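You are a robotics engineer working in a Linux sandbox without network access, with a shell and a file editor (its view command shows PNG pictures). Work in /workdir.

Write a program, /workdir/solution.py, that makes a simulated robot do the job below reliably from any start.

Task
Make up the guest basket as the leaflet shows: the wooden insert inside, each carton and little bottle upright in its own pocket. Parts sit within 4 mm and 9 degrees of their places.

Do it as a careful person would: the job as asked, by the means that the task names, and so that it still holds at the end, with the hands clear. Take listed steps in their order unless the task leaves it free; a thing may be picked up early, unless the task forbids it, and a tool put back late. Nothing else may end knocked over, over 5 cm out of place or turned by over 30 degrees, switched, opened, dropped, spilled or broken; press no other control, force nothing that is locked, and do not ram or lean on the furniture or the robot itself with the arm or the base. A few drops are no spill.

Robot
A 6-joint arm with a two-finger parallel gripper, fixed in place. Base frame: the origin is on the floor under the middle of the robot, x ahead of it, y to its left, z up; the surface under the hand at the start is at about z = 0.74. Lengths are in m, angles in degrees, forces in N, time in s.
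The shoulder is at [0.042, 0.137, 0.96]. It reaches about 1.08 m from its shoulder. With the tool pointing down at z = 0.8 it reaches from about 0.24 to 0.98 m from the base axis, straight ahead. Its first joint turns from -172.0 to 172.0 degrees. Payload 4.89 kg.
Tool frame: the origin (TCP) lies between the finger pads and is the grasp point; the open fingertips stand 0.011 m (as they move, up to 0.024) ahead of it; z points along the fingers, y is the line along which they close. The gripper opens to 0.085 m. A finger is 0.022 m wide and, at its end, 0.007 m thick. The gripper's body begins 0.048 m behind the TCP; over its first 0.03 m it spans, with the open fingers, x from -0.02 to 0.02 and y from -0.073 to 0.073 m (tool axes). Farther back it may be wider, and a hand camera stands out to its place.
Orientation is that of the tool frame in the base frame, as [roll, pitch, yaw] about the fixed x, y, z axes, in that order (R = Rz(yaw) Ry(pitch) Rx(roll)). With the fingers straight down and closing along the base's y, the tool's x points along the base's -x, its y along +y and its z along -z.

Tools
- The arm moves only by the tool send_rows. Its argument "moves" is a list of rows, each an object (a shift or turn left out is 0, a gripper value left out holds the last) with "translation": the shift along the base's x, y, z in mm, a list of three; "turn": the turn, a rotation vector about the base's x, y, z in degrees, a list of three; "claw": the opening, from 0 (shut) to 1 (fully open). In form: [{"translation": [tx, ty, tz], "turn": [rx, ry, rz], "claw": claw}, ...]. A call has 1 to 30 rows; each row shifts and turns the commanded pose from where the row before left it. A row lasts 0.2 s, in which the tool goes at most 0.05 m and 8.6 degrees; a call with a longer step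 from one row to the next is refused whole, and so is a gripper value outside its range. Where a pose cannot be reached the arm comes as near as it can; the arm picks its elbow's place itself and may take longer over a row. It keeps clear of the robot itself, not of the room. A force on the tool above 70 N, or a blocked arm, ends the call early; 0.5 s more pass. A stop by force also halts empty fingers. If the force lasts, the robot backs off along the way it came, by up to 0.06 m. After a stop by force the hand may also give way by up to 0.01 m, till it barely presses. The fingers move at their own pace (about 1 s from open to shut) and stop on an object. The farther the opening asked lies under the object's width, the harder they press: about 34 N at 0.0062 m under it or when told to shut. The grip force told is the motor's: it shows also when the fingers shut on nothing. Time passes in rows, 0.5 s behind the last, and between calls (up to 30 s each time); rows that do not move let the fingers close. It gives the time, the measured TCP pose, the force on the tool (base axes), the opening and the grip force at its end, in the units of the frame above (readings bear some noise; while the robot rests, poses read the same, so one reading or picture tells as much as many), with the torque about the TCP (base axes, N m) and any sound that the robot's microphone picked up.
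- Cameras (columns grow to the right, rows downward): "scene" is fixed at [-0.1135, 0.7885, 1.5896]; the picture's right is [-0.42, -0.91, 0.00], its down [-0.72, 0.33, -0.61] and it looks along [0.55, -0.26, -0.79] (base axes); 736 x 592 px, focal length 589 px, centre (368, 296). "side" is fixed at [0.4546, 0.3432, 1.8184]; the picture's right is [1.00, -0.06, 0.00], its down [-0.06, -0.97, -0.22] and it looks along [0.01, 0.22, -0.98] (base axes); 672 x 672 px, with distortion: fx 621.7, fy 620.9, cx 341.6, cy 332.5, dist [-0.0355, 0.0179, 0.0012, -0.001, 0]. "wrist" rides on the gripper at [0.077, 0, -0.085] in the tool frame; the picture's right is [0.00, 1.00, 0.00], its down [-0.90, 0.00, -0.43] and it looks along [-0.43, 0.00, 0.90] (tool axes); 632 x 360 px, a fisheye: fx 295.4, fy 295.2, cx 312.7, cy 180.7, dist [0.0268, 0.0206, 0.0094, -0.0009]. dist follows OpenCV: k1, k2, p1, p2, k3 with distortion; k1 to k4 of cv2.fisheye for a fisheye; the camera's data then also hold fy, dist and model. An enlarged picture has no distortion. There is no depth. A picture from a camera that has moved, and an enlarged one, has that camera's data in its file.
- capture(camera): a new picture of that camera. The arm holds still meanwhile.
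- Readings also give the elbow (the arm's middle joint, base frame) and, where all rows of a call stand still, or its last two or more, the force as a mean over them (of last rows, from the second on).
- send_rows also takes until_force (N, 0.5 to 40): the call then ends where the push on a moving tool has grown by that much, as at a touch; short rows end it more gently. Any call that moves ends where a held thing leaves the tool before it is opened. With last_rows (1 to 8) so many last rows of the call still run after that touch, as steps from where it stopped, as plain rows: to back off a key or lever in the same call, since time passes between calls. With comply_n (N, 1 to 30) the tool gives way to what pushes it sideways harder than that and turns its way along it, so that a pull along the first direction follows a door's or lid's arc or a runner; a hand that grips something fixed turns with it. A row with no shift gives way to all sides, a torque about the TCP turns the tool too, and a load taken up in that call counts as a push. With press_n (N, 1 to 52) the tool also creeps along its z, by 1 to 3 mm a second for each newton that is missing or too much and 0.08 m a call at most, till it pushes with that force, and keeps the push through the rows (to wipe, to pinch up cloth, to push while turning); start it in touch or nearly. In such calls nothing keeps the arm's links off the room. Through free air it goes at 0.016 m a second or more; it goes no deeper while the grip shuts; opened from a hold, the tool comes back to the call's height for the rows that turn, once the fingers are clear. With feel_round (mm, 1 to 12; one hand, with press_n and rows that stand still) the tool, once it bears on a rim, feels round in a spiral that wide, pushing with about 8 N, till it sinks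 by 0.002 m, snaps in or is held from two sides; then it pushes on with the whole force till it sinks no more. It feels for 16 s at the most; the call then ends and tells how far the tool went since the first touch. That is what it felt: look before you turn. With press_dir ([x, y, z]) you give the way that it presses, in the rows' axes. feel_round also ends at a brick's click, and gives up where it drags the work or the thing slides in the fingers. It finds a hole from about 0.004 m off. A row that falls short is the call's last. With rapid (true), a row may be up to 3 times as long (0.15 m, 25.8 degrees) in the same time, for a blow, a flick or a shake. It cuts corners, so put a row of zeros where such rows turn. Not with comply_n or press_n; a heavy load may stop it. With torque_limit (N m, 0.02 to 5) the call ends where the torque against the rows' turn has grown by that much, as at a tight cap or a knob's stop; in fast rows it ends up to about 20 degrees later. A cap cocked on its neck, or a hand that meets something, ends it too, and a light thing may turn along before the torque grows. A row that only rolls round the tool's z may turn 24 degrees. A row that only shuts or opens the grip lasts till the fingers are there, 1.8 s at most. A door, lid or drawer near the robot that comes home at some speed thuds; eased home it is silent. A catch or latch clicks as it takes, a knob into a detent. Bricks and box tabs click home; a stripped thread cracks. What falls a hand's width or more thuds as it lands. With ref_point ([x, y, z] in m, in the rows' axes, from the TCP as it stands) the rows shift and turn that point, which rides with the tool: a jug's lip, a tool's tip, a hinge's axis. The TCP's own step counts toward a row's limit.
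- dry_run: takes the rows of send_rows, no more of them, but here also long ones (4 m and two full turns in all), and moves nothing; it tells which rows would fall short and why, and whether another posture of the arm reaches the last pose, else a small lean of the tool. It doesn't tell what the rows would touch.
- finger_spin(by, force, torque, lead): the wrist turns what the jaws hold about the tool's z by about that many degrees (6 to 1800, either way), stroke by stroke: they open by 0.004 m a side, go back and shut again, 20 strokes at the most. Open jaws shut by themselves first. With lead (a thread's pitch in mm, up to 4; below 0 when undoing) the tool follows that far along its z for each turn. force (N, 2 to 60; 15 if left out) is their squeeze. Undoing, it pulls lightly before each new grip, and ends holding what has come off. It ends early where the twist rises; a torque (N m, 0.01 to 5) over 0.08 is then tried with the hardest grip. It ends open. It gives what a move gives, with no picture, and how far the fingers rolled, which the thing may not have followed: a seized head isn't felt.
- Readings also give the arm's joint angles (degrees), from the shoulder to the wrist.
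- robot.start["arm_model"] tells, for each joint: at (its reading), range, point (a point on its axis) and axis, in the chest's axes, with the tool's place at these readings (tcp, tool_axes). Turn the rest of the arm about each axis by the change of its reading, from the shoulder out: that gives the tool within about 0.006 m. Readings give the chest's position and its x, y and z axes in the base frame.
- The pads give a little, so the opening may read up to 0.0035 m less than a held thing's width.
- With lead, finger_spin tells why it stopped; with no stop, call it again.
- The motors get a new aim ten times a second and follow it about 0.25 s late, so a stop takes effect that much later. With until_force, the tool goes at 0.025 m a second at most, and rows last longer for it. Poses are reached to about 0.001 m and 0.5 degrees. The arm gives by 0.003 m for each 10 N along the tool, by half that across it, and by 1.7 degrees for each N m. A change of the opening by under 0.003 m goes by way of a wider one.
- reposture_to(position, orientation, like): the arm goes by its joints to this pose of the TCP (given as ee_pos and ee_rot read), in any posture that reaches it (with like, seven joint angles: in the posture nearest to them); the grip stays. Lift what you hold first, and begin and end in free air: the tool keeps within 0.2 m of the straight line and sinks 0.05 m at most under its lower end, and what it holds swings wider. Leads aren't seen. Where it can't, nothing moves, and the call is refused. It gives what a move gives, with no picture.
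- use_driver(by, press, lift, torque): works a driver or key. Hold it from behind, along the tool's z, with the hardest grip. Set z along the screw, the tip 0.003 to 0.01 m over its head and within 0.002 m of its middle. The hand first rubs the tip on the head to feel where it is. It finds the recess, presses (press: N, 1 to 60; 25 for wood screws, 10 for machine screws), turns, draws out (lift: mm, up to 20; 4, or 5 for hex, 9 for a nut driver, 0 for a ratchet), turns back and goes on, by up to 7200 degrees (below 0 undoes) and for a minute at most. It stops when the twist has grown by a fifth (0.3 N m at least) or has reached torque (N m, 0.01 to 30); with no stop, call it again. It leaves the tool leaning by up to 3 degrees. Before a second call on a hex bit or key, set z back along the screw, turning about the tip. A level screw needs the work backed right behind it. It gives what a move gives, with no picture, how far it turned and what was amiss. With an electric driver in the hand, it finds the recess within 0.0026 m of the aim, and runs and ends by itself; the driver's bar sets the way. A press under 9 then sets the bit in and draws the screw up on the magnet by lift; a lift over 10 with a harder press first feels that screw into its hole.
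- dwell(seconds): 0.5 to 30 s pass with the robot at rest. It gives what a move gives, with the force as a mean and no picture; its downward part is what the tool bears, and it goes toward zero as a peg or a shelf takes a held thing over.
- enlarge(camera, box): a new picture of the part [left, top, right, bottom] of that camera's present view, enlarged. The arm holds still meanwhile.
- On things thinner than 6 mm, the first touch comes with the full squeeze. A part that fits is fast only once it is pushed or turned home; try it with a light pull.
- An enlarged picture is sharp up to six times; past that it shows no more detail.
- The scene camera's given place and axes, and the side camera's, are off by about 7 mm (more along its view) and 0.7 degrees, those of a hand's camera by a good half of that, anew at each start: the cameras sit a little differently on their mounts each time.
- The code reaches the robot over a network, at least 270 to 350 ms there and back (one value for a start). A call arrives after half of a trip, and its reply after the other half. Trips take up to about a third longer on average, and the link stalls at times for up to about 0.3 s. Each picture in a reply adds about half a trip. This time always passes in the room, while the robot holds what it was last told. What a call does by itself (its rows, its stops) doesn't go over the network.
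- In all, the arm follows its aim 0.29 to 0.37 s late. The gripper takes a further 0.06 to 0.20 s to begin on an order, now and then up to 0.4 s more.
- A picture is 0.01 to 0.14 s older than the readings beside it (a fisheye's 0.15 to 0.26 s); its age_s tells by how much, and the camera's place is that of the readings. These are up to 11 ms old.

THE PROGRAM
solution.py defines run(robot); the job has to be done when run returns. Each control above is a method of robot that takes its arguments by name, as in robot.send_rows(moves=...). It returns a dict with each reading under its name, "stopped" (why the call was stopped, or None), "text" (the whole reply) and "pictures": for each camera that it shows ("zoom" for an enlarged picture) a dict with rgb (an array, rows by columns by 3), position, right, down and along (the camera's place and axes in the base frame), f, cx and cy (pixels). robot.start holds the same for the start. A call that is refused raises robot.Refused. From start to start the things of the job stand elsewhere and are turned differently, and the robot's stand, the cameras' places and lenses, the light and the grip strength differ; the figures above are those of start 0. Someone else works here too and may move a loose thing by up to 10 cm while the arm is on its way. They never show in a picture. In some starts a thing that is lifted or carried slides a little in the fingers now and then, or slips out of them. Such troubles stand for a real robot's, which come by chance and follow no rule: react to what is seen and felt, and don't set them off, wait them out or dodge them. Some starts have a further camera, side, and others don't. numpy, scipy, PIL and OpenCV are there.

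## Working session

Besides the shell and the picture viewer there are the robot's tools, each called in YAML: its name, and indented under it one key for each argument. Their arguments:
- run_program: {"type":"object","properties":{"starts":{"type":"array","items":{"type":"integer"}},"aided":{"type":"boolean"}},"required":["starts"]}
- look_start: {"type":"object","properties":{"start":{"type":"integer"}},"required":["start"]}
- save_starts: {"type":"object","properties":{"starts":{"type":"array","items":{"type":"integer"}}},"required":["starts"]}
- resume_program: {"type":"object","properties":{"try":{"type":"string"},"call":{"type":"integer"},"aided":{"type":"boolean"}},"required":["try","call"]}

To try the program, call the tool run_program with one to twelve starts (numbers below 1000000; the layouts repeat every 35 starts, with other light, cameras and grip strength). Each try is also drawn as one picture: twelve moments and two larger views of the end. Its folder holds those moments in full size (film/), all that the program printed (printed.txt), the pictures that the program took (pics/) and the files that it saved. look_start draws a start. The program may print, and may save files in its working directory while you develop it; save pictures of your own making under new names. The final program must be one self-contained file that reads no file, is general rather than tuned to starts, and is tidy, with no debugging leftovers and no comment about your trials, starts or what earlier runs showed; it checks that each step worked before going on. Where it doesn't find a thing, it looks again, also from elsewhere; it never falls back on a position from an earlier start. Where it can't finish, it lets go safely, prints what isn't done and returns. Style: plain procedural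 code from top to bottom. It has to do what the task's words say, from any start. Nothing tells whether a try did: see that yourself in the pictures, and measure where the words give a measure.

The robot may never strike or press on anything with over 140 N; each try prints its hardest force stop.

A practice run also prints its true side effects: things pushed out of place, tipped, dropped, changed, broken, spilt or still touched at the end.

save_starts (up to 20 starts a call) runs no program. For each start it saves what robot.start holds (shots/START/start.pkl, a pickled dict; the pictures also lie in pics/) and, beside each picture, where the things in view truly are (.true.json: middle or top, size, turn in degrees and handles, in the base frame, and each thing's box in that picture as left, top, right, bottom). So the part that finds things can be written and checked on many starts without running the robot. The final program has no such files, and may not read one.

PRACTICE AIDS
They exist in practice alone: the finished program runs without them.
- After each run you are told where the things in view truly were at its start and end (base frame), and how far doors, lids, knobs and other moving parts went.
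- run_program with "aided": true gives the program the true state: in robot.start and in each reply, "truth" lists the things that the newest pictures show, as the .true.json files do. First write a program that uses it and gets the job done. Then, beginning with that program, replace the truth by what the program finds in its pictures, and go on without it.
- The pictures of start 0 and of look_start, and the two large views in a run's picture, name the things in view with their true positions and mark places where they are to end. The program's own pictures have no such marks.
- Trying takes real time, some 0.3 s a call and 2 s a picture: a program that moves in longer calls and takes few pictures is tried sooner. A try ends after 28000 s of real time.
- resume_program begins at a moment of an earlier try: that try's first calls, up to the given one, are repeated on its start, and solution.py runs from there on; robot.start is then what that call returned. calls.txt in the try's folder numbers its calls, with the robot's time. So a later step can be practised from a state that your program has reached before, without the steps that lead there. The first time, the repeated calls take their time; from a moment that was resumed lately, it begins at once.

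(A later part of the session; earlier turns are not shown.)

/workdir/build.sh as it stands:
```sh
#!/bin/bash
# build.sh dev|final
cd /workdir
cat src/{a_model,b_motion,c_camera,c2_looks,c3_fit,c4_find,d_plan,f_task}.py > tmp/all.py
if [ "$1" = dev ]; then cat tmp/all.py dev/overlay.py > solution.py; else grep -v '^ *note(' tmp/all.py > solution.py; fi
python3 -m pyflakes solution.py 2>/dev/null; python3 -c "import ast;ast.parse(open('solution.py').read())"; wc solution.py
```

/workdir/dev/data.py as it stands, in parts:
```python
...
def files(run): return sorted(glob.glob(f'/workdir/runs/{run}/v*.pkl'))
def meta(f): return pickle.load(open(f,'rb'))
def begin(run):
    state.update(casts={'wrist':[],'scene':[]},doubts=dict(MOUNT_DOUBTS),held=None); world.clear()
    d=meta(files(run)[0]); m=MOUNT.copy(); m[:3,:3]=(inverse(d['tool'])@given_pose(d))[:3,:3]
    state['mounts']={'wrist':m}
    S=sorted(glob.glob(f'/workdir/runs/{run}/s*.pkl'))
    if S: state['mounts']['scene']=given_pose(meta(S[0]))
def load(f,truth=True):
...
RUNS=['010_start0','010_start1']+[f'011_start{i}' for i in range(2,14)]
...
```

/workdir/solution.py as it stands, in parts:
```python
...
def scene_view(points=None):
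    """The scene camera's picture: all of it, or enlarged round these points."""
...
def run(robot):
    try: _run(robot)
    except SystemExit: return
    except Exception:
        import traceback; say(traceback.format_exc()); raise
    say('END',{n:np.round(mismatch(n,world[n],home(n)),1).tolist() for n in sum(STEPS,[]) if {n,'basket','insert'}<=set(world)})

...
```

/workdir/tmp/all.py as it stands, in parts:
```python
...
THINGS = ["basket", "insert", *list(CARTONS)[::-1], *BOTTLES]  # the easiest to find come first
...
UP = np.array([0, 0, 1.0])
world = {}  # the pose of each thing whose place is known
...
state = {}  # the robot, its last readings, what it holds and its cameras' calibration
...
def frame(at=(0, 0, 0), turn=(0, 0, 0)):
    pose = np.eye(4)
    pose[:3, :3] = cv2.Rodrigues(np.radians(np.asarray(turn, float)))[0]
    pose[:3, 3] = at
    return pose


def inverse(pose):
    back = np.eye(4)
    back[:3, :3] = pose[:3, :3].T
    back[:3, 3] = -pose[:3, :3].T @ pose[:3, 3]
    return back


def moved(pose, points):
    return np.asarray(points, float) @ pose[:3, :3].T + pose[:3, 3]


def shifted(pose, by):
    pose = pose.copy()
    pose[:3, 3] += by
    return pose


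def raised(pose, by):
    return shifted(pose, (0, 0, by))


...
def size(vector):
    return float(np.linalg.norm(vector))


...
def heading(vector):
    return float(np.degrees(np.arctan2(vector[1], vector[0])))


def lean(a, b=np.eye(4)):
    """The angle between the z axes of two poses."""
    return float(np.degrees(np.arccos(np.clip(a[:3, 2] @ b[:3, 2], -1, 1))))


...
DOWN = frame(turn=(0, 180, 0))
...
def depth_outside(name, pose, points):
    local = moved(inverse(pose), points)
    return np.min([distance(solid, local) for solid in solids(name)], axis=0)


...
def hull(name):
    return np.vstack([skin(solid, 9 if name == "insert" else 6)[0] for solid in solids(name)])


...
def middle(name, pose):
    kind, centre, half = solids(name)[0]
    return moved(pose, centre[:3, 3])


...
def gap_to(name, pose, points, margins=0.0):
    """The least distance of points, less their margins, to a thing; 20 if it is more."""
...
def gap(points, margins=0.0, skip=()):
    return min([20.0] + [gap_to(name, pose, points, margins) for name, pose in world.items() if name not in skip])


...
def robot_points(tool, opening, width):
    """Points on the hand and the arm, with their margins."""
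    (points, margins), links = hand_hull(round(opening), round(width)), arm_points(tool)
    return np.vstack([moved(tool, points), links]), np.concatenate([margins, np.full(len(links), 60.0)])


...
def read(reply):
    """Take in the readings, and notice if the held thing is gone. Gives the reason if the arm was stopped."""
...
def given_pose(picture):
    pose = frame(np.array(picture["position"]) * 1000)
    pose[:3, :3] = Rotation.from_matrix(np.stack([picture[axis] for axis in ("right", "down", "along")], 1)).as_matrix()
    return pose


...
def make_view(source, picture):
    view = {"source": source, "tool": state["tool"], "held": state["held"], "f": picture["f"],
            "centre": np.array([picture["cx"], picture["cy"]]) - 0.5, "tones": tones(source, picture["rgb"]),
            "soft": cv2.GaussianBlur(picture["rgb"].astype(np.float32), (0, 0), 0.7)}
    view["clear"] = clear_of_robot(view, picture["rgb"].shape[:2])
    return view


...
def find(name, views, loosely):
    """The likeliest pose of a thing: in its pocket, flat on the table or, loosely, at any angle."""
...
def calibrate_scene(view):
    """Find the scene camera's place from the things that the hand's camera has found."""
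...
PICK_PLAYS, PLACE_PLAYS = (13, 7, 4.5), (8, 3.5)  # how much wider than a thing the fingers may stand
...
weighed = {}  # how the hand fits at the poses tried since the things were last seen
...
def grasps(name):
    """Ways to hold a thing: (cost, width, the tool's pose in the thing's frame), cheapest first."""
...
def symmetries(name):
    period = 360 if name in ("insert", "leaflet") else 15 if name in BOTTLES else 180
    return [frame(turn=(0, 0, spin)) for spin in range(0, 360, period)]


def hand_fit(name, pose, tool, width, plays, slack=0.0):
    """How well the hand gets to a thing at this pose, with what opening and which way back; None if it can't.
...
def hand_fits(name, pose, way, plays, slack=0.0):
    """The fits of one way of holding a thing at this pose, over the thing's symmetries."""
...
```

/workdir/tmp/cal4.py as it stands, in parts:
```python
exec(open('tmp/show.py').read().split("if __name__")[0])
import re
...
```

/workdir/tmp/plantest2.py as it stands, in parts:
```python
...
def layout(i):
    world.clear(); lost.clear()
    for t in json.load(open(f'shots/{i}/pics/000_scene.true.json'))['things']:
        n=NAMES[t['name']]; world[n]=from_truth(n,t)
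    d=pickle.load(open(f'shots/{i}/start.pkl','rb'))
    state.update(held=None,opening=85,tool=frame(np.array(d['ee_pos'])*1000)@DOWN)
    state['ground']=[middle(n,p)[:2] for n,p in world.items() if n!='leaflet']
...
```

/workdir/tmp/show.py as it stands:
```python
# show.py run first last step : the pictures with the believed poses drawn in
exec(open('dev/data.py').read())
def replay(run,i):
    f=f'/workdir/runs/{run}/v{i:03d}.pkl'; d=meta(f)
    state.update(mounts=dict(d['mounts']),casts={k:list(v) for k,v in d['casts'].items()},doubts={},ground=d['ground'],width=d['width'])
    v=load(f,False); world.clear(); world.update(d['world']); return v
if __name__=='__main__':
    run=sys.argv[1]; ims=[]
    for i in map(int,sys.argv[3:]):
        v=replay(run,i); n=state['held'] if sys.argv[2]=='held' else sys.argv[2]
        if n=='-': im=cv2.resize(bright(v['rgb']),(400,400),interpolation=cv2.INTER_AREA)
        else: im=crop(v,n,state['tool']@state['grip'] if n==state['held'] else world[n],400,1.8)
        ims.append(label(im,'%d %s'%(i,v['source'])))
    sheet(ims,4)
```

View /workdir/shots/19/pics/000_scene.png

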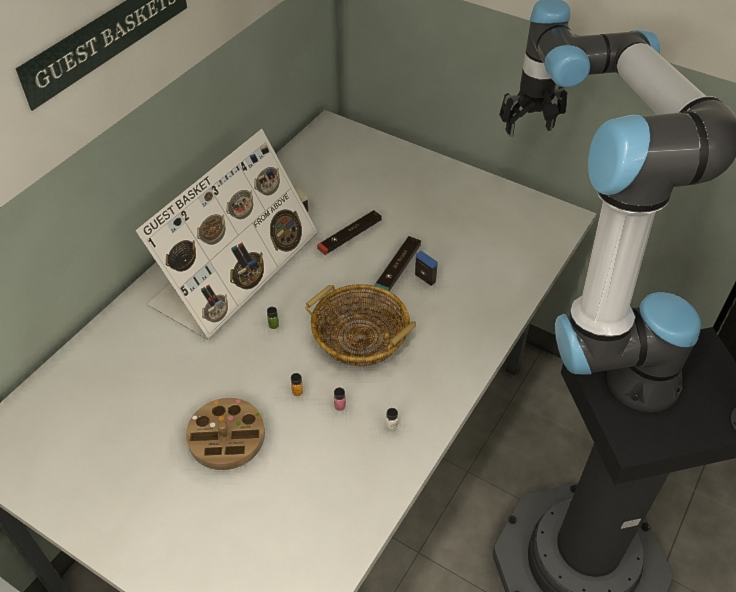

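```bash
cd /workdir && for i in $(seq 0 34); do echo -n "$i:"; for c in scene side wrist; do grep -qs '"leaflet"' shots/$i/pics/000_$c.true.json && echo -n "$c,"; done; echo -n " "; done; echo; python3 - <<'E'
import json
for i in (0,19):
  for c in ('scene','side'):
    try: print(i,c,[t for t in json.load(open(f'/workdir/shots/{i}/pics/000_{c}.true.json'))['things'] if t['name']=='leaflet'])
    except Exception as e: print(e)
E
```

```text
0: 1: 2: 3: 4: 5: 6: 7: 8: 9: 10: 11: 12: 13: 14: 15: 16: 17: 18: 19: 20: 21: 22: 23: 24: 25: 26: 27: 28: 29: 30: 31: 32: 33: 34: 
0 scene []
0 side []
19 scene []
19 side []
```

```bash
cd /workdir && export OMP_NUM_THREADS=1 OPENBLAS_NUM_THREADS=1 && cat > tmp/leaf.py <<'E'
exec(open('tmp/plantest2.py').read().split("if __name__")[0])
out={}
for i in range(35):
    layout(i); d=pickle.load(open(f'shots/{i}/start.pkl','rb')); p=d['pictures']['scene']
    state.update(casts={'wrist':[],'scene':[]},doubts={},mounts={'scene':given_pose(p)},grip=None)
    v=make_view('scene',p); calibrate_scene(v); b=find('leaflet',[v],False); out[i]=b['pose']
    L=inverse(b['pose']); near=sorted((round(float(depth_outside('leaflet',b['pose'],moved(world[n],hull(n))).min())),n) for n in THINGS[1:])[0]
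    print(i,round(b['rating'],2),b['pose'][:2,3].round(0),round(heading(b['pose'][:3,0])),near,moved(L,middle(near[1],world[near[1]]))[:2].round(0))
pickle.dump(out,open('tmp/leaflets.pkl','wb'))
E
timeout 550 python3 -u tmp/leaf.py
```

```text
0 0.8 [676. 784.] -44 (70, 'insert') [ -30. -150.]
1 0.85 [643. 759.] -47 (147, 'soap') [ 197. -175.]
2 0.51 [603. 780.] -41 (43, 'insert') [-188. -123.]
3 0.75 [720. 640.] -37 (93, 'insert') [-364.  -76.]
4 0.72 [627. 846.] -45 (78, 'insert') [-242. -154.]
5 0.8 [730. 741.] -46 (82, 'insert') [-347.  -84.]
6 0.51 [594. 725.] -42 (25, 'insert') [-160. -105.]
7 0.61 [820. 548.] -48 (40, 'shower cap') [-168.  -57.]
8 0.85 [657. 683.] -44 (111, 'insert') [-187. -191.]
9 0.75 [586. 755.] -38 (48, 'insert') [-206. -128.]
10 0.78 [523. 738.] -58 (56, 'soap') [161. -85.]
11 0.8 [552. 778.] -54 (66, 'insert') [-101. -146.]
12 0.46 [ 895. -870.] 135 (872, 'soap') [ 864. -615.]
13 0.85 [535. 804.] -46 (41, 'shower cap') [209. -51.]
14 0.51 [540. 788.] -45 (38, 'soap') [137. -64.]
15 0.84 [601. 792.] -46 (53, 'soap') [265. -48.]
16 0.79 [735. 732.] -45 (75, 'insert') [-306. -121.]
17 0.39 [ 822. 1014.] 135 (145, 'soap') [-50. 358.]
18 0.82 [555. 907.] -35 (29, 'insert') [-157. -109.]
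19 0.37 [ 748. -337.] 142 (534, 'dental kit') [ 608. -462.]
20 0.78 [579. 753.] -47 (47, 'soap') [261. -25.]
21 0.8 [783. 722.] -44 (46, 'shower cap') [271.  -8.]
22 0.6 [861. 298.] -90 (76, 'insert') [ -22. -156.]
23 0.54 [627. 786.] -47 (56, 'soap') [127. -74.]
24 0.55 [682. 800.] -47 (36, 'soap') [119. -63.]
25 0.48 [549. 761.] -47 (74, 'insert') [-190. -154.]
26 0.4 [120. 344.] 135 (164, 'shampoo') [ 103. -177.]
27 0.84 [614. 762.] -51 (72, 'insert') [-312. -112.]
28 0.51 [925. 102.] -86 (43, 'shampoo') [-174.  -56.]
29 0.81 [675. 713.] -44 (29, 'shower cap') [-25. -57.]
30 0.42 [796. 944.] -169 (157, 'insert') [446. 144.]
31 0.78 [813. 496.] -44 (63, 'shower cap') [ -5. -76.]
32 0.44 [550. 774.] -45 (161, 'insert') [-230. -240.]
33 0.85 [756. 729.] -44 (39, 'shower cap') [ -7. -68.]
34 0.8 [689. 580.] -47 (39, 'insert') [-318.  -49.]
```

```bash
cd /workdir && ./build.sh dev && cat >> solution.py <<'E'

def work(tries):
    scene_view(); raise SystemExit
E
sed -i 's/    except Exception:/    except SystemExit: return\n    except Exception:/' solution.py
```

```text
 1677 10179 80389 solution.py
```

run_program:
  starts: [23,24,25,26,28,29,30,31,32,34]
  aided: true

```text
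start 23: the program ran to its end; ended at 40 s after 14 calls; force stops 0; side effects: none; picture: runs/019_start23/film.png
truly, at the start (base frame, m): guest basket middle [0.515, 0.566, 0.784], turned -50.0 degrees; wooden insert middle [0.371, 0.781, 0.773], turned 146.0 degrees; guest soap carton middle [0.661, 0.643, 0.766], turned -27.0 degrees; shower cap carton middle [0.749, 0.551, 0.776], turned 173.0 degrees; dental kit carton middle [0.532, 0.238, 0.748], turned 46.0 degrees; comb carton middle [0.67, 0.338, 0.748], turned 30.0 degrees; guest shampoo miniature middle [0.183, 0.792, 0.767], turned -164.0 degrees; guest conditioner miniature middle [0.325, 0.537, 0.767], turned 172.0 degrees; guest bath gel miniature middle [0.116, 0.762, 0.767], turned -44.0 degrees; guest lotion miniature middle [0.122, 0.536, 0.767], turned 88.0 degrees
truly, at the end (base frame, m): guest basket middle [0.515, 0.566, 0.784], turned -50.0 degrees; wooden insert middle [0.371, 0.781, 0.773], turned 146.0 degrees; guest soap carton middle [0.661, 0.643, 0.766], turned -27.0 degrees; shower cap carton middle [0.749, 0.551, 0.776], turned 173.0 degrees; dental kit carton middle [0.532, 0.238, 0.748], turned 46.0 degrees; comb carton middle [0.67, 0.338, 0.748], turned 30.0 degrees; guest shampoo miniature middle [0.183, 0.792, 0.767], turned -164.0 degrees; guest conditioner miniature middle [0.325, 0.537, 0.767], turned 172.0 degrees; guest bath gel miniature middle [0.116, 0.762, 0.767], turned -44.0 degrees; guest lotion miniature middle [0.122, 0.536, 0.767], turned 88.0 degrees

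start 24: the program ran to its end; ended at 38 s after 14 calls; force stops 0; side effects: none; picture: runs/019_start24/film.png
truly, at the start (base frame, m): guest basket middle [0.608, 0.537, 0.784], turned -45.0 degrees; wooden insert middle [0.444, 0.868, 0.773], turned -148.0 degrees; guest soap carton middle [0.717, 0.67, 0.766], turned -175.0 degrees; shower cap carton middle [0.804, 0.45, 0.776], turned 79.0 degrees; dental kit carton middle [0.618, 0.267, 0.748], turned 46.0 degrees; comb carton middle [0.73, 0.316, 0.748], turned 17.0 degrees; guest shampoo miniature middle [0.481, 0.724, 0.767], turned 157.0 degrees; guest conditioner miniature middle [0.429, 0.44, 0.767], turned -167.0 degrees; guest bath gel miniature middle [0.237, 0.695, 0.767], turned 37.0 degrees; guest lotion miniature middle [0.257, 0.758, 0.767], turned 11.0 degrees
truly, at the end (base frame, m): guest basket middle [0.608, 0.537, 0.784], turned -45.0 degrees; wooden insert middle [0.444, 0.868, 0.773], turned -148.0 degrees; guest soap carton middle [0.717, 0.67, 0.766], turned -175.0 degrees; shower cap carton middle [0.804, 0.45, 0.776], turned 79.0 degrees; dental kit carton middle [0.618, 0.267, 0.748], turned 46.0 degrees; comb carton middle [0.73, 0.316, 0.748], turned 17.0 degrees; guest shampoo miniature middle [0.481, 0.724, 0.767], turned 157.0 degrees; guest conditioner miniature middle [0.429, 0.44, 0.767], turned -167.0 degrees; guest bath gel miniature middle [0.237, 0.695, 0.767], turned 37.0 degrees; guest lotion miniature middle [0.257, 0.758, 0.767], turned 11.0 degrees

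start 25: the program ran to its end; ended at 41 s after 14 calls; force stops 0; side effects: none; picture: runs/019_start25/film.png
truly, at the start (base frame, m): guest basket middle [0.476, 0.608, 0.784], turned -47.0 degrees; wooden insert middle [0.307, 0.796, 0.773], turned 115.0 degrees; guest soap carton middle [0.472, 0.299, 0.766], turned -59.0 degrees; shower cap carton middle [0.412, 0.44, 0.776], turned -94.0 degrees; dental kit carton middle [0.58, 0.338, 0.748], turned 40.0 degrees; comb carton middle [0.641, 0.401, 0.748], turned 52.0 degrees; guest shampoo miniature middle [0.359, 0.486, 0.767], turned 135.0 degrees; guest conditioner miniature middle [0.332, 0.424, 0.767], turned -133.0 degrees; guest bath gel miniature middle [0.112, 0.686, 0.767], turned -100.0 degrees; guest lotion miniature middle [0.113, 0.825, 0.767], turned -36.0 degrees
truly, at the end (base frame, m): guest basket middle [0.476, 0.608, 0.784], turned -47.0 degrees; wooden insert middle [0.307, 0.796, 0.773], turned 115.0 degrees; guest soap carton middle [0.472, 0.299, 0.766], turned -59.0 degrees; shower cap carton middle [0.412, 0.44, 0.776], turned -94.0 degrees; dental kit carton middle [0.58, 0.338, 0.748], turned 40.0 degrees; comb carton middle [0.641, 0.401, 0.748], turned 52.0 degrees; guest shampoo miniature middle [0.359, 0.486, 0.767], turned 135.0 degrees; guest conditioner miniature middle [0.332, 0.424, 0.767], turned -133.0 degrees; guest bath gel miniature middle [0.112, 0.686, 0.767], turned -100.0 degrees; guest lotion miniature middle [0.113, 0.825, 0.767], turned -36.0 degrees

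start 26: the program ran to its end; ended at 38 s after 14 calls; force stops 0; side effects: none; picture: runs/019_start26/film.png
truly, at the start (base frame, m): guest basket middle [0.401, 0.378, 0.784], turned -134.0 degrees; wooden insert middle [0.424, 0.786, 0.773], turned -59.0 degrees; guest soap carton middle [0.464, 0.611, 0.766], turned 72.0 degrees; shower cap carton middle [0.607, 0.553, 0.776], turned 49.0 degrees; dental kit carton middle [0.66, 0.285, 0.748], turned 48.0 degrees; comb carton middle [0.737, 0.364, 0.748], turned 19.0 degrees; guest shampoo miniature middle [0.173, 0.542, 0.767], turned 8.0 degrees; guest conditioner miniature middle [0.302, 0.648, 0.767], turned 71.0 degrees; guest bath gel miniature middle [0.536, 0.463, 0.767], turned 169.0 degrees; guest lotion miniature middle [0.172, 0.635, 0.767], turned 179.0 degrees
truly, at the end (base frame, m): guest basket middle [0.401, 0.378, 0.784], turned -134.0 degrees; wooden insert middle [0.424, 0.786, 0.773], turned -59.0 degrees; guest soap carton middle [0.464, 0.611, 0.766], turned 72.0 degrees; shower cap carton middle [0.607, 0.553, 0.776], turned 49.0 degrees; dental kit carton middle [0.66, 0.285, 0.748], turned 48.0 degrees; comb carton middle [0.737, 0.364, 0.748], turned 19.0 degrees; guest shampoo miniature middle [0.173, 0.542, 0.767], turned 8.0 degrees; guest conditioner miniature middle [0.302, 0.648, 0.767], turned 71.0 degrees; guest bath gel miniature middle [0.536, 0.463, 0.767], turned 169.0 degrees; guest lotion miniature middle [0.172, 0.635, 0.767], turned 179.0 degrees

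start 28: the program ran to its end; ended at 38 s after 14 calls; force stops 0; side effects: none; picture: runs/019_start28/film.png
truly, at the start (base frame, m): guest basket middle [0.754, -0.069, 0.784], turned 91.0 degrees; wooden insert middle [0.646, 0.205, 0.773], turned -89.0 degrees; guest soap carton middle [0.845, -0.385, 0.766], turned -49.0 degrees; shower cap carton middle [0.902, -0.312, 0.776], turned 76.0 degrees; dental kit carton middle [0.528, -0.3, 0.748], turned -11.0 degrees; comb carton middle [0.741, -0.324, 0.748], turned -4.0 degrees; guest shampoo miniature middle [0.857, 0.271, 0.767], turned -40.0 degrees; guest conditioner miniature middle [0.637, 0.326, 0.767], turned 31.0 degrees; guest bath gel miniature middle [0.53, -0.119, 0.767], turned -176.0 degrees; guest lotion miniature middle [0.497, -0.018, 0.767], turned 19.0 degrees
truly, at the end (base frame, m): guest basket middle [0.754, -0.069, 0.784], turned 91.0 degrees; wooden insert middle [0.646, 0.205, 0.773], turned -89.0 degrees; guest soap carton middle [0.845, -0.385, 0.766], turned -49.0 degrees; shower cap carton middle [0.902, -0.312, 0.776], turned 76.0 degrees; dental kit carton middle [0.528, -0.3, 0.748], turned -11.0 degrees; comb carton middle [0.741, -0.324, 0.748], turned -4.0 degrees; guest shampoo miniature middle [0.857, 0.271, 0.767], turned -40.0 degrees; guest conditioner miniature middle [0.637, 0.326, 0.767], turned 31.0 degrees; guest bath gel miniature middle [0.53, -0.119, 0.767], turned -176.0 degrees; guest lotion miniature middle [0.497, -0.018, 0.767], turned 19.0 degrees

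start 29: the program ran to its end; ended at 40 s after 14 calls; force stops 0; side effects: none; picture: runs/019_start29/film.png
truly, at the start (base frame, m): guest basket middle [0.502, 0.573, 0.784], turned -45.0 degrees; wooden insert middle [0.393, 0.798, 0.773], turned -36.0 degrees; guest soap carton middle [0.723, 0.487, 0.766], turned -80.0 degrees; shower cap carton middle [0.617, 0.69, 0.776], turned 38.0 degrees; dental kit carton middle [0.584, 0.308, 0.748], turned 48.0 degrees; comb carton middle [0.669, 0.352, 0.748], turned 35.0 degrees; guest shampoo miniature middle [0.336, 0.525, 0.767], turned 115.0 degrees; guest conditioner miniature middle [0.291, 0.625, 0.767], turned -116.0 degrees; guest bath gel miniature middle [0.129, 0.798, 0.767], turned -13.0 degrees; guest lotion miniature middle [0.274, 0.532, 0.767], turned -36.0 degrees
truly, at the end (base frame, m): guest basket middle [0.502, 0.573, 0.784], turned -45.0 degrees; wooden insert middle [0.393, 0.798, 0.773], turned -36.0 degrees; guest soap carton middle [0.723, 0.487, 0.766], turned -80.0 degrees; shower cap carton middle [0.617, 0.69, 0.776], turned 38.0 degrees; dental kit carton middle [0.584, 0.308, 0.748], turned 48.0 degrees; comb carton middle [0.669, 0.352, 0.748], turned 35.0 degrees; guest shampoo miniature middle [0.336, 0.525, 0.767], turned 115.0 degrees; guest conditioner miniature middle [0.291, 0.625, 0.767], turned -116.0 degrees; guest bath gel miniature middle [0.129, 0.798, 0.767], turned -13.0 degrees; guest lotion miniature middle [0.274, 0.532, 0.767], turned -36.0 degrees

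start 30: the program ran to its end; ended at 40 s after 14 calls; force stops 0; side effects: none; picture: runs/019_start30/film.png
truly, at the start (base frame, m): guest basket middle [0.542, 0.545, 0.784], turned -44.0 degrees; wooden insert middle [0.386, 0.717, 0.773], turned -43.0 degrees; guest soap carton middle [0.427, 0.274, 0.766], turned -47.0 degrees; shower cap carton middle [0.79, 0.511, 0.776], turned 151.0 degrees; dental kit carton middle [0.694, 0.261, 0.748], turned 41.0 degrees; comb carton middle [0.76, 0.359, 0.748], turned 74.0 degrees; guest shampoo miniature middle [0.421, 0.904, 0.767], turned 137.0 degrees; guest conditioner miniature middle [0.217, 0.632, 0.767], turned 25.0 degrees; guest bath gel miniature middle [0.473, 0.405, 0.767], turned 140.0 degrees; guest lotion miniature middle [0.304, 0.451, 0.767], turned 178.0 degrees
truly, at the end (base frame, m): guest basket middle [0.542, 0.545, 0.784], turned -44.0 degrees; wooden insert middle [0.386, 0.717, 0.773], turned -43.0 degrees; guest soap carton middle [0.427, 0.274, 0.766], turned -47.0 degrees; shower cap carton middle [0.79, 0.511, 0.776], turned 151.0 degrees; dental kit carton middle [0.694, 0.261, 0.748], turned 41.0 degrees; comb carton middle [0.76, 0.359, 0.748], turned 74.0 degrees; guest shampoo miniature middle [0.421, 0.904, 0.767], turned 137.0 degrees; guest conditioner miniature middle [0.217, 0.632, 0.767], turned 25.0 degrees; guest bath gel miniature middle [0.473, 0.405, 0.767], turned 140.0 degrees; guest lotion miniature middle [0.304, 0.451, 0.767], turned 178.0 degrees

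start 31: the program ran to its end; ended at 39 s after 14 calls; force stops 0; side effects: none; picture: runs/019_start31/film.png
truly, at the start (base frame, m): guest basket middle [0.679, 0.325, 0.784], turned -45.0 degrees; wooden insert middle [0.556, 0.516, 0.773], turned -44.0 degrees; guest soap carton middle [0.874, 0.214, 0.766], turned -48.0 degrees; shower cap carton middle [0.757, 0.444, 0.776], turned 129.0 degrees; dental kit carton middle [0.786, 0.05, 0.748], turned 56.0 degrees; comb carton middle [0.839, 0.131, 0.748], turned 55.0 degrees; guest shampoo miniature middle [0.498, 0.686, 0.767], turned -56.0 degrees; guest conditioner miniature middle [0.426, 0.391, 0.767], turned 92.0 degrees; guest bath gel miniature middle [0.617, 0.158, 0.767], turned -88.0 degrees; guest lotion miniature middle [0.442, 0.626, 0.767], turned -26.0 degrees
truly, at the end (base frame, m): guest basket middle [0.679, 0.325, 0.784], turned -45.0 degrees; wooden insert middle [0.556, 0.516, 0.773], turned -44.0 degrees; guest soap carton middle [0.874, 0.214, 0.766], turned -48.0 degrees; shower cap carton middle [0.757, 0.444, 0.776], turned 129.0 degrees; dental kit carton middle [0.786, 0.05, 0.748], turned 56.0 degrees; comb carton middle [0.839, 0.131, 0.748], turned 55.0 degrees; guest shampoo miniature middle [0.498, 0.686, 0.767], turned -56.0 degrees; guest conditioner miniature middle [0.426, 0.391, 0.767], turned 92.0 degrees; guest bath gel miniature middle [0.617, 0.158, 0.767], turned -88.0 degrees; guest lotion miniature middle [0.442, 0.626, 0.767], turned -26.0 degrees

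start 32: the program ran to its end; ended at 39 s after 14 calls; force stops 0; side effects: none; picture: runs/019_start32/film.png
truly, at the start (base frame, m): guest basket middle [0.502, 0.593, 0.784], turned -48.0 degrees; wooden insert middle [0.218, 0.766, 0.773], turned 134.0 degrees; guest soap carton middle [0.354, 0.511, 0.766], turned 77.0 degrees; shower cap carton middle [0.82, 0.427, 0.776], turned 104.0 degrees; dental kit carton middle [0.588, 0.27, 0.748], turned 38.0 degrees; comb carton middle [0.677, 0.39, 0.748], turned 39.0 degrees; guest shampoo miniature middle [0.402, 0.367, 0.767], turned -83.0 degrees; guest conditioner miniature middle [0.223, 0.591, 0.767], turned 35.0 degrees; guest bath gel miniature middle [0.38, 0.459, 0.767], turned 120.0 degrees; guest lotion miniature middle [0.015, 0.74, 0.767], turned -21.0 degrees
truly, at the end (base frame, m): guest basket middle [0.502, 0.593, 0.784], turned -48.0 degrees; wooden insert middle [0.218, 0.766, 0.773], turned 134.0 degrees; guest soap carton middle [0.354, 0.511, 0.766], turned 77.0 degrees; shower cap carton middle [0.82, 0.427, 0.776], turned 104.0 degrees; dental kit carton middle [0.588, 0.27, 0.748], turned 38.0 degrees; comb carton middle [0.677, 0.39, 0.748], turned 39.0 degrees; guest shampoo miniature middle [0.402, 0.367, 0.767], turned -83.0 degrees; guest conditioner miniature middle [0.223, 0.591, 0.767], turned 35.0 degrees; guest bath gel miniature middle [0.38, 0.459, 0.767], turned 120.0 degrees; guest lotion miniature middle [0.015, 0.74, 0.767], turned -21.0 degrees

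start 34: the program ran to its end; ended at 41 s after 14 calls; force stops 0; side effects: none; picture: runs/019_start34/film.png
truly, at the start (base frame, m): guest basket middle [0.54, 0.534, 0.784], turned -46.0 degrees; wooden insert middle [0.436, 0.779, 0.773], turned 145.0 degrees; guest soap carton middle [0.519, 0.261, 0.766], turned 144.0 degrees; shower cap carton middle [0.721, 0.309, 0.776], turned -41.0 degrees; dental kit carton middle [0.669, 0.26, 0.748], turned 55.0 degrees; comb carton middle [0.763, 0.34, 0.748], turned 49.0 degrees; guest shampoo miniature middle [0.354, 0.64, 0.767], turned -18.0 degrees; guest conditioner miniature middle [0.406, 0.446, 0.767], turned -14.0 degrees; guest bath gel miniature middle [0.256, 0.732, 0.767], turned 9.0 degrees; guest lotion miniature middle [0.315, 0.548, 0.767], turned 36.0 degrees
truly, at the end (base frame, m): guest basket middle [0.54, 0.534, 0.784], turned -46.0 degrees; wooden insert middle [0.436, 0.779, 0.773], turned 145.0 degrees; guest soap carton middle [0.519, 0.261, 0.766], turned 144.0 degrees; shower cap carton middle [0.721, 0.309, 0.776], turned -41.0 degrees; dental kit carton middle [0.669, 0.26, 0.748], turned 55.0 degrees; comb carton middle [0.763, 0.34, 0.748], turned 49.0 degrees; guest shampoo miniature middle [0.354, 0.64, 0.767], turned -18.0 degrees; guest conditioner miniature middle [0.406, 0.446, 0.767], turned -14.0 degrees; guest bath gel miniature middle [0.256, 0.732, 0.767], turned 9.0 degrees; guest lotion miniature middle [0.315, 0.548, 0.767], turned 36.0 degrees
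```

```bash
cd /workdir && export OMP_NUM_THREADS=1 OPENBLAS_NUM_THREADS=1 && cat > tmp/leaf2.py <<'E'
exec(open('tmp/plantest2.py').read().split("if __name__")[0])
import re
old=pickle.load(open('tmp/leaflets.pkl','rb')); out={}
for i in range(35):
    R=sorted(glob.glob(f'runs/01[7-9]_start{i}'))
    if R:
        W=meta(files(R[-1][5:])[-1])['world']; L=W.get('leaflet'); log=open(R[-1]+'/log.txt').read()
        r=re.findall(r'observe leaflet r ([\d.]+)',log); bad=re.findall(r'observe (\w+ ?\w*) r ([\d.]+).*<<<<< <take_stock',log); miss=[n for n in THINGS if n not in W]
    else:
        run=[x for x in RUNS+[f'012_start{k}' for k in range(14,19)] if x.endswith(f'start{i}')][0]
        begin(run); state['mounts'].setdefault('scene',np.eye(4)); F=[f for f in files(run) if meta(f).get('source','wrist')=='wrist'][:6]
        V=[load(f,False) for f in F]; world.clear(); b=find('leaflet',V,False); L=b['pose']; r=[round(b['rating'],2)]; bad=miss=''
    layout(i); out[i]=L
    near=sorted((round(float(depth_outside('leaflet',L,moved(world[n],hull(n))).min())),n) for n in THINGS[1:])[0]
    print(i,*r,L[:2,3].round(0),round(heading(L[:3,0])),'d%.0f'%size((L-old[i])[:3,3]),near,bad or '',miss or '')
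pickle.dump(out,open('tmp/leaflets2.pkl','wb'))
E
timeout 550 python3 -u tmp/leaf2.py
```

```text
0 0.72 0.75 [677. 787.] -43 d3 (72, 'insert') [('basket', '0.64')] 
1 0.79 [645. 753.] -47 d6 (145, 'soap')  
2 0.67 0.74 [677. 718.] -42 d97 (69, 'insert')  
3 0.62 [731. 645.] -37 d12 (102, 'insert')  
4 0.78 [631. 852.] -44 d7 (83, 'insert')  
5 0.60 0.76 [733. 748.] -46 d8 (83, 'insert') [('basket', '0.63'), ('insert', '0.83'), ('insert', '0.84')] 
6 0.63 [656. 654.] -43 d94 (26, 'insert')  
7 0.72 [750. 627.] -48 d106 (42, 'shower cap')  
8 0.63 0.75 [656. 685.] -43 d2 (111, 'insert') [('basket', '0.59')] 
9 0.58 [594. 751.] -37 d8 (46, 'insert')  
10 0.71 0.74 [526. 743.] -58 d6 (61, 'soap') [('basket', '0.64')] 
11 0.69 0.75 [556. 779.] -54 d4 (70, 'insert') [('basket', '0.65')] 
12 0.69 [674. 744.] -44 d1628 (24, 'lotion')  
13 0.67 [527. 805.] -46 d8 (34, 'shower cap')  
14 0.64 [620. 707.] -44 d114 (32, 'shower cap')  
15 0.74 [599. 793.] -46 d2 (54, 'soap')  
16 0.61 0.75 [738. 738.] -45 d7 (78, 'insert') [('basket', '0.64')] 
17 0.74 0.79 [706. 706.] -45 d329 (37, 'soap')  
18 0.67 [557. 906.] -35 d2 (28, 'insert')  
19 0.74 0.75 [570. 729.] -47 d1081 (37, 'comb')  
20 0.63 0.75 [584. 756.] -47 d6 (49, 'soap') [('basket', '0.48')] 
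21 0.65 0.73 [787. 729.] -44 d8 (52, 'shower cap') [('basket', '0.63')] 
22 0.64 0.73 [855. 194.] -91 d104 (73, 'insert') [('basket', '0.67')] 
23 0.62 0.72 [704. 710.] -46 d108 (54, 'shower cap')  
24 0.67 0.72 [756. 721.] -45 d108 (36, 'soap') [('basket', '0.59')] 
25 0.63 0.68 [495. 824.] -46 d83 (75, 'insert')  
26 0.64 0.74 [760. 629.] -39 d701 (96, 'insert') [('basket', '0.57')] 
27 0.63 0.80 [618. 765.] -51 d5 (75, 'insert') [('basket', '0.60')] 
28 0.63 0.73 [933.   6.] -87 d96 (73, 'shampoo') [('basket', '0.49')] 
29 0.69 0.72 [676. 718.] -44 d5 (32, 'shower cap') [('basket', '0.70')] 
30 0.70 0.76 [636. 728.] -36 d268 (56, 'shampoo') [('basket', '0.60')] 
31 0.65 0.75 [818. 497.] -44 d5 (67, 'shower cap')  
32 0.66 0.75 [627. 698.] -45 d108 (103, 'shower cap') [('basket', '0.56')] 
33 0.73 0.73 [761. 729.] -44 d5 (42, 'shower cap')  
34 0.70 0.75 [691. 585.] -47 d5 (40, 'insert') [('basket', '0.74')] 
```

```bash
cd /workdir && export OMP_NUM_THREADS=1 OPENBLAS_NUM_THREADS=1 && sed -i "s#    d=pickle.load(open(f'shots/{i}/start.pkl','rb'))#    world['leaflet']=pickle.load(open('tmp/leaflets2.pkl','rb'))[i]; d=pickle.load(open(f'shots/{i}/start.pkl','rb'))#" tmp/plantest2.py && (timeout 570 python3 -u tmp/plantest2.py $(seq 0 2 34) > tmp/p1.txt & timeout 570 python3 -u tmp/plantest2.py $(seq 1 2 33) > tmp/p2.txt; wait); cat tmp/p1.txt tmp/p2.txt | sort -n | sed -E 's/\| (inse|sham|cond|bath|loti|soap|show) [0-4] //g' | cut -c1-220
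```

```text
0: | soap 5 | dent 7 | comb 11 (2s) total 9s
1: (3s) | dent 5 (2s) | comb DETOUR 16 (4s) | comb 8 (3s) total 16s
2: (3s) | dent 5 (2s) | comb 10 (3s) total 14s
3: (3s) | dent 5 (2s) | comb 11 (3s) total 12s
4: | dent 6 | comb 9 total 10s
5: (2s) (2s) | dent 5 | comb 10 total 12s
6: (3s) | dent 6 (3s) | comb DETOUR 15 (5s) | comb 8 (3s) total 18s
7: (3s) | dent 6 (2s) | comb 14 (3s) slant total 13s
8: (3s) | dent 5 (3s) | comb 12 (3s) total 12s
9: (3s) | dent 5 (2s) | comb 12 (3s) total 13s
10: | dent 9 | comb 11 (2s) total 8s
11: | show 7 (2s) | dent 7 | comb 9 total 10s
12: (3s) | dent 7 (3s) | comb 15 (2s) slant total 13s
13: (2s) | dent 5 (2s) | comb 9 (2s) total 12s
14: (2s) | dent 7 (2s) | comb DETOUR 17 (5s) | comb 9 (2s) total 15s
15: | dent 6 | comb DETOUR 16 (4s) | comb 9 (2s) total 13s
16: | dent 6 | comb 12 (2s) total 9s
17: (3s) | dent 5 (2s) | comb DETOUR 15 (5s) | comb 8 (3s) total 17s
18: (3s) | dent 6 | comb DETOUR 16 (2s) | comb 8 total 12s
19: | soap NO PLAN | dent 7 | comb 11 total 24s
20: (2s) | dent 8 (2s) | comb 9 total 10s
21: (2s) | show DETOUR 4 (7s) | dent 5 | comb 10 total 16s
22: (3s) | dent 5 (2s) | comb 9 (3s) total 13s
23: (3s) | dent 5 | comb DETOUR 15 (5s) | comb 8 (3s) total 17s
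24: | soap 5 (4s) | dent 5 | comb DETOUR 16 (5s) | comb 8 (3s) total 18s
25: (3s) | dent 6 (3s) | comb DETOUR 15 (5s) | comb 8 (3s) total 19s
26: | dent 7 | comb 9 (2s) total 8s
27: | dent 7 (2s) | comb DETOUR 16 (3s) | comb 9 total 13s
28: (3s) | dent 5 (3s) | comb DETOUR 16 (5s) | comb 9 (3s) total 20s
29: (3s) | dent 5 (2s) | comb DETOUR 15 (5s) | comb 8 (3s) total 16s
30: (3s) | dent 5 (3s) | comb 10 (3s) total 14s
31: (3s) | dent 6 (3s) | comb DETOUR 16 (5s) | comb 9 (3s) total 17s
32: (3s) | dent 5 (2s) | comb DETOUR 16 (5s) | comb 8 (3s) total 18s
33: | soap DETOUR 5 (9s) (2s) | dent 6 | comb 14 (3s) slant total 21s
34: (3s) | dent 5 (3s) | comb 13 (3s) slant total 14s
```

```bash
cd /workdir && export OMP_NUM_THREADS=1 OPENBLAS_NUM_THREADS=1 && cat > tmp/p19.py <<'E'
exec(open('tmp/plantest2.py').read().split("if __name__")[0])
layout(19); n='soap'; P=world[n]
for skew in (0,-8,8,-15,15,-25,25):
    out=[]
    for c,w,g in grasps(n):
        for s in symmetries(n):
            t=P@frame(turn=(0,0,skew))@s@g
            f=hand_fit(n,P,t,w,(13+abs(skew)*0.6,))
            if f: out.append((round(gap(*robot_points(t,w+13+abs(skew)*.6,w),skip=(n,)),1),round(lean(t,DOWN)),w,round(f['cost']+c,1)))
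    print(skew,len(out),sorted(out)[::-1][:4])
for sh in (5,10,20,30):
    world[n]=shifted(P,world['leaflet'][:3,0]*sh); weighed.clear(); print(sh,len([w for w in grasps(n) if hand_fits(n,world[n],w,PICK_PLAYS)]))
world[n]=P
for tilt in (-10,-15,-20,10,15,20):
    out=[]
    for c,w,g in grasps(n):
        for s in symmetries(n):
            t=P@s@g@frame(turn=(tilt,0,0))
            f=hand_fit(n,P,t,w,(13+abs(tilt)*0.6,))
            if f: out.append((round(gap(*robot_points(t,w+13+abs(tilt)*.6,w),skip=(n,)),1),round(lean(t,DOWN)),w,round(f['cost']+c,1)))
    print('roll',tilt,len(out),sorted(out)[::-1][:4])
E
timeout 300 python3 tmp/p19.py
```

```text
0 0 []
-8 4 [(20.0, 60, 53.7, np.float64(7.1)), (20.0, 60, 53.7, np.float64(6.9)), (20.0, 60, 53.7, np.float64(6.7)), (20.0, 60, 53.7, np.float64(6.4))]
8 0 []
-15 28 [(20.0, 60, 53.7, np.float64(6.3)), (20.0, 60, 53.7, np.float64(6.1)), (20.0, 60, 53.7, np.float64(5.8)), (20.0, 45, 53.7, np.float64(7.9))]
15 0 []
-25 52 [(19.5, 60, 53.7, np.float64(6.0)), (17.6, 45, 53.7, np.float64(7.8)), (17.6, 45, 53.7, np.float64(6.5)), (17.6, 45, 53.7, np.float64(6.3))]
25 8 [(2.0, 45, 17.8, np.float64(8.7)), (2.0, 45, 17.8, np.float64(6.7)), (1.6, 45, 17.8, np.float64(8.3)), (1.6, 45, 17.8, np.float64(6.3))]
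5 0
10 0
20 0
30 33
roll -10 24 [(20.0, 46, 53.7, np.float64(8.0)), (20.0, 46, 53.7, np.float64(7.8)), (20.0, 46, 53.7, np.float64(7.6)), (20.0, 46, 53.7, np.float64(7.3))]
roll -15 24 [(20.0, 47, 53.7, np.float64(7.7)), (20.0, 47, 53.7, np.float64(7.5)), (20.0, 47, 53.7, np.float64(7.2)), (20.0, 47, 53.7, np.float64(6.9))]
roll -20 23 [(20.0, 48, 53.7, np.float64(7.7)), (20.0, 48, 53.7, np.float64(7.5)), (20.0, 48, 53.7, np.float64(7.2)), (20.0, 48, 53.7, np.float64(6.9))]
roll 10 28 [(20.0, 61, 53.7, np.float64(6.8)), (20.0, 61, 53.7, np.float64(6.6)), (20.0, 61, 53.7, np.float64(6.3)), (20.0, 61, 53.7, np.float64(6.0))]
roll 15 40 [(20.0, 61, 53.7, np.float64(6.4)), (20.0, 61, 53.7, np.float64(6.2)), (20.0, 61, 53.7, np.float64(5.9)), (20.0, 61, 53.7, np.float64(5.6))]
roll 20 37 [(20.0, 62, 53.7, np.float64(6.2)), (20.0, 62, 53.7, np.float64(6.0)), (20.0, 62, 53.7, np.float64(5.7)), (20.0, 48, 53.7, np.float64(6.6))]
```

```bash
cd /workdir && export OMP_NUM_THREADS=1 OPENBLAS_NUM_THREADS=1 && awk -F'[][ ]+' '$2>300 && $2<360' runs/017_start17/log.txt | cut -c1-160 | sed 's/  */ /g' ; cat > tmp/q.py <<'E'
exec(open('tmp/show.py').read().split("if __name__")[0])
run='017_start17'; M=[meta(f) for f in files(run)]
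i=[k for k,d in enumerate(M) if d['clock']<=341][-1]; replay(run,i); print(i)
n='shower cap'; P=moved(world[n],hull(n)); H,m=robot_points(raised(state['tool'],0),20,18)
print([round(gap_to('basket',world['basket'],P+z*UP),1) for z in range(0,100,10)], moved(inverse(world['basket']),middle(n,world[n])))
E
python3 tmp/q.py
```

```text
[301.8 161 41] STOP stopped in row 15: the held thing left the tool; the commanded pose is now the measured one [-1.1, 1.1, 0.9]
[301.8 161 41] !! DROPPED shower cap [659.9 522.4 930.9]
[301.8 161 41] HEARD thud
[301.8 161 41] !! TRAVEL failed in lower [583.6 526.9 929.1]
[301.8 161 41] next shower cap True 1
[308.7 166 44] observe shower cap r 0.70 sh 0.74 of 1 (0.00) err [-0.5 0.1 -0.1] tilt 90.0/90 <search #73
[308.7 166 44] next shower cap True 1.5
[308.7 166 59] plan shower cap STOP [743.6 497.5 766.9] cost 14.9 tilt 0 w 17.8 30.8 at [-40.2 0. 35.9] back [ 0. 0. 30.]
[331.6 169 59] observe shower cap r 0.87 sh 0.62 of 1 (0.87) change 0.5mm 0.7deg err [-0.5 -0.4 -0.1] tilt 90.0/90 <take #75
[337.1 172 60] observe shower cap r 0.86 sh 0.58 of 1 (0.86) change 0.2mm 0.0deg err [-0.4 -0.3 -0.1] tilt 90.0/90 <take #77
[344.4 175 60] !! MOVED basket [0. 0. 4.] tilt 3 hand at [137.3 -50.9 52.3]
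[344.4 175 60] !! MOVED insert [1. 0. 4.] tilt 3 hand at [137.3 -50.9 58.3]
[344.4 175 60] !! MOVED bath gel [2. 0. 4.] tilt 3 hand at [160.3 -5.9 60.3]
[344.4 175 60] !! MOVED lotion [1. 0. 6.] tilt 3 hand at [120.3 -1.9 60.3]
[344.4 175 60] take shower cap True opening 18.0
[344.4 175 60] lower shower cap 29.19 56.03 0
[348.8 176 60] !! MOVED basket [-13. -8. -4.] tilt 0 hand at [177.6 -77.1 94.6]
[348.8 176 60] !! MOVED insert [-17. -7. -4.] tilt 0 hand at [176.6 -77.1 100.6]
[348.8 176 60] !! MOVED soap [-10. -4. -2.] tilt 0 hand at [ 197.6 -115.1 105.6]
[348.8 176 60] !! MOVED shampoo [-13. 1. -2.] tilt 0 hand at [227.6 -93.1 104.6]
[348.8 176 60] !! MOVED conditioner [-21. 0. -2.] tilt 0 hand at [221.6 -55.1 104.6]
[348.8 176 60] !! MOVED bath gel [-25. -3. -4.] tilt 0 hand at [198.6 -32.1 102.6]
[348.8 176 60] !! MOVED lotion [-26. -10. -6.] tilt 0 hand at [159.6 -28.1 100.6]
[348.8 178 61] grip shower cap r 0.90 sh 0.88 of 2 (0.90) change 1.3mm 0.4deg err [ 0.1 -0.1 -0. ] tilt 90.1/90 <measure_held #79
[348.8 178 61] lower shower cap 76.16 1.25 0
[355.2 182 61] grip shower cap r 0.90 sh 0.73 of 2 (0.90) change 0.2mm 0.1deg err [0.7 0.1 0.4] tilt 90.1/90 <measure_held #81
[355.2 182 61] lower shower cap 10.62 0.37 0
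[359.6 184 61] down [0.4 0. 0.3]
77
[-0.7, -6.7, -6.7, -6.7, -6.7, -6.7, -6.7, -6.7, -6.7, 1.0] [133.36  60.55  26.85]
```

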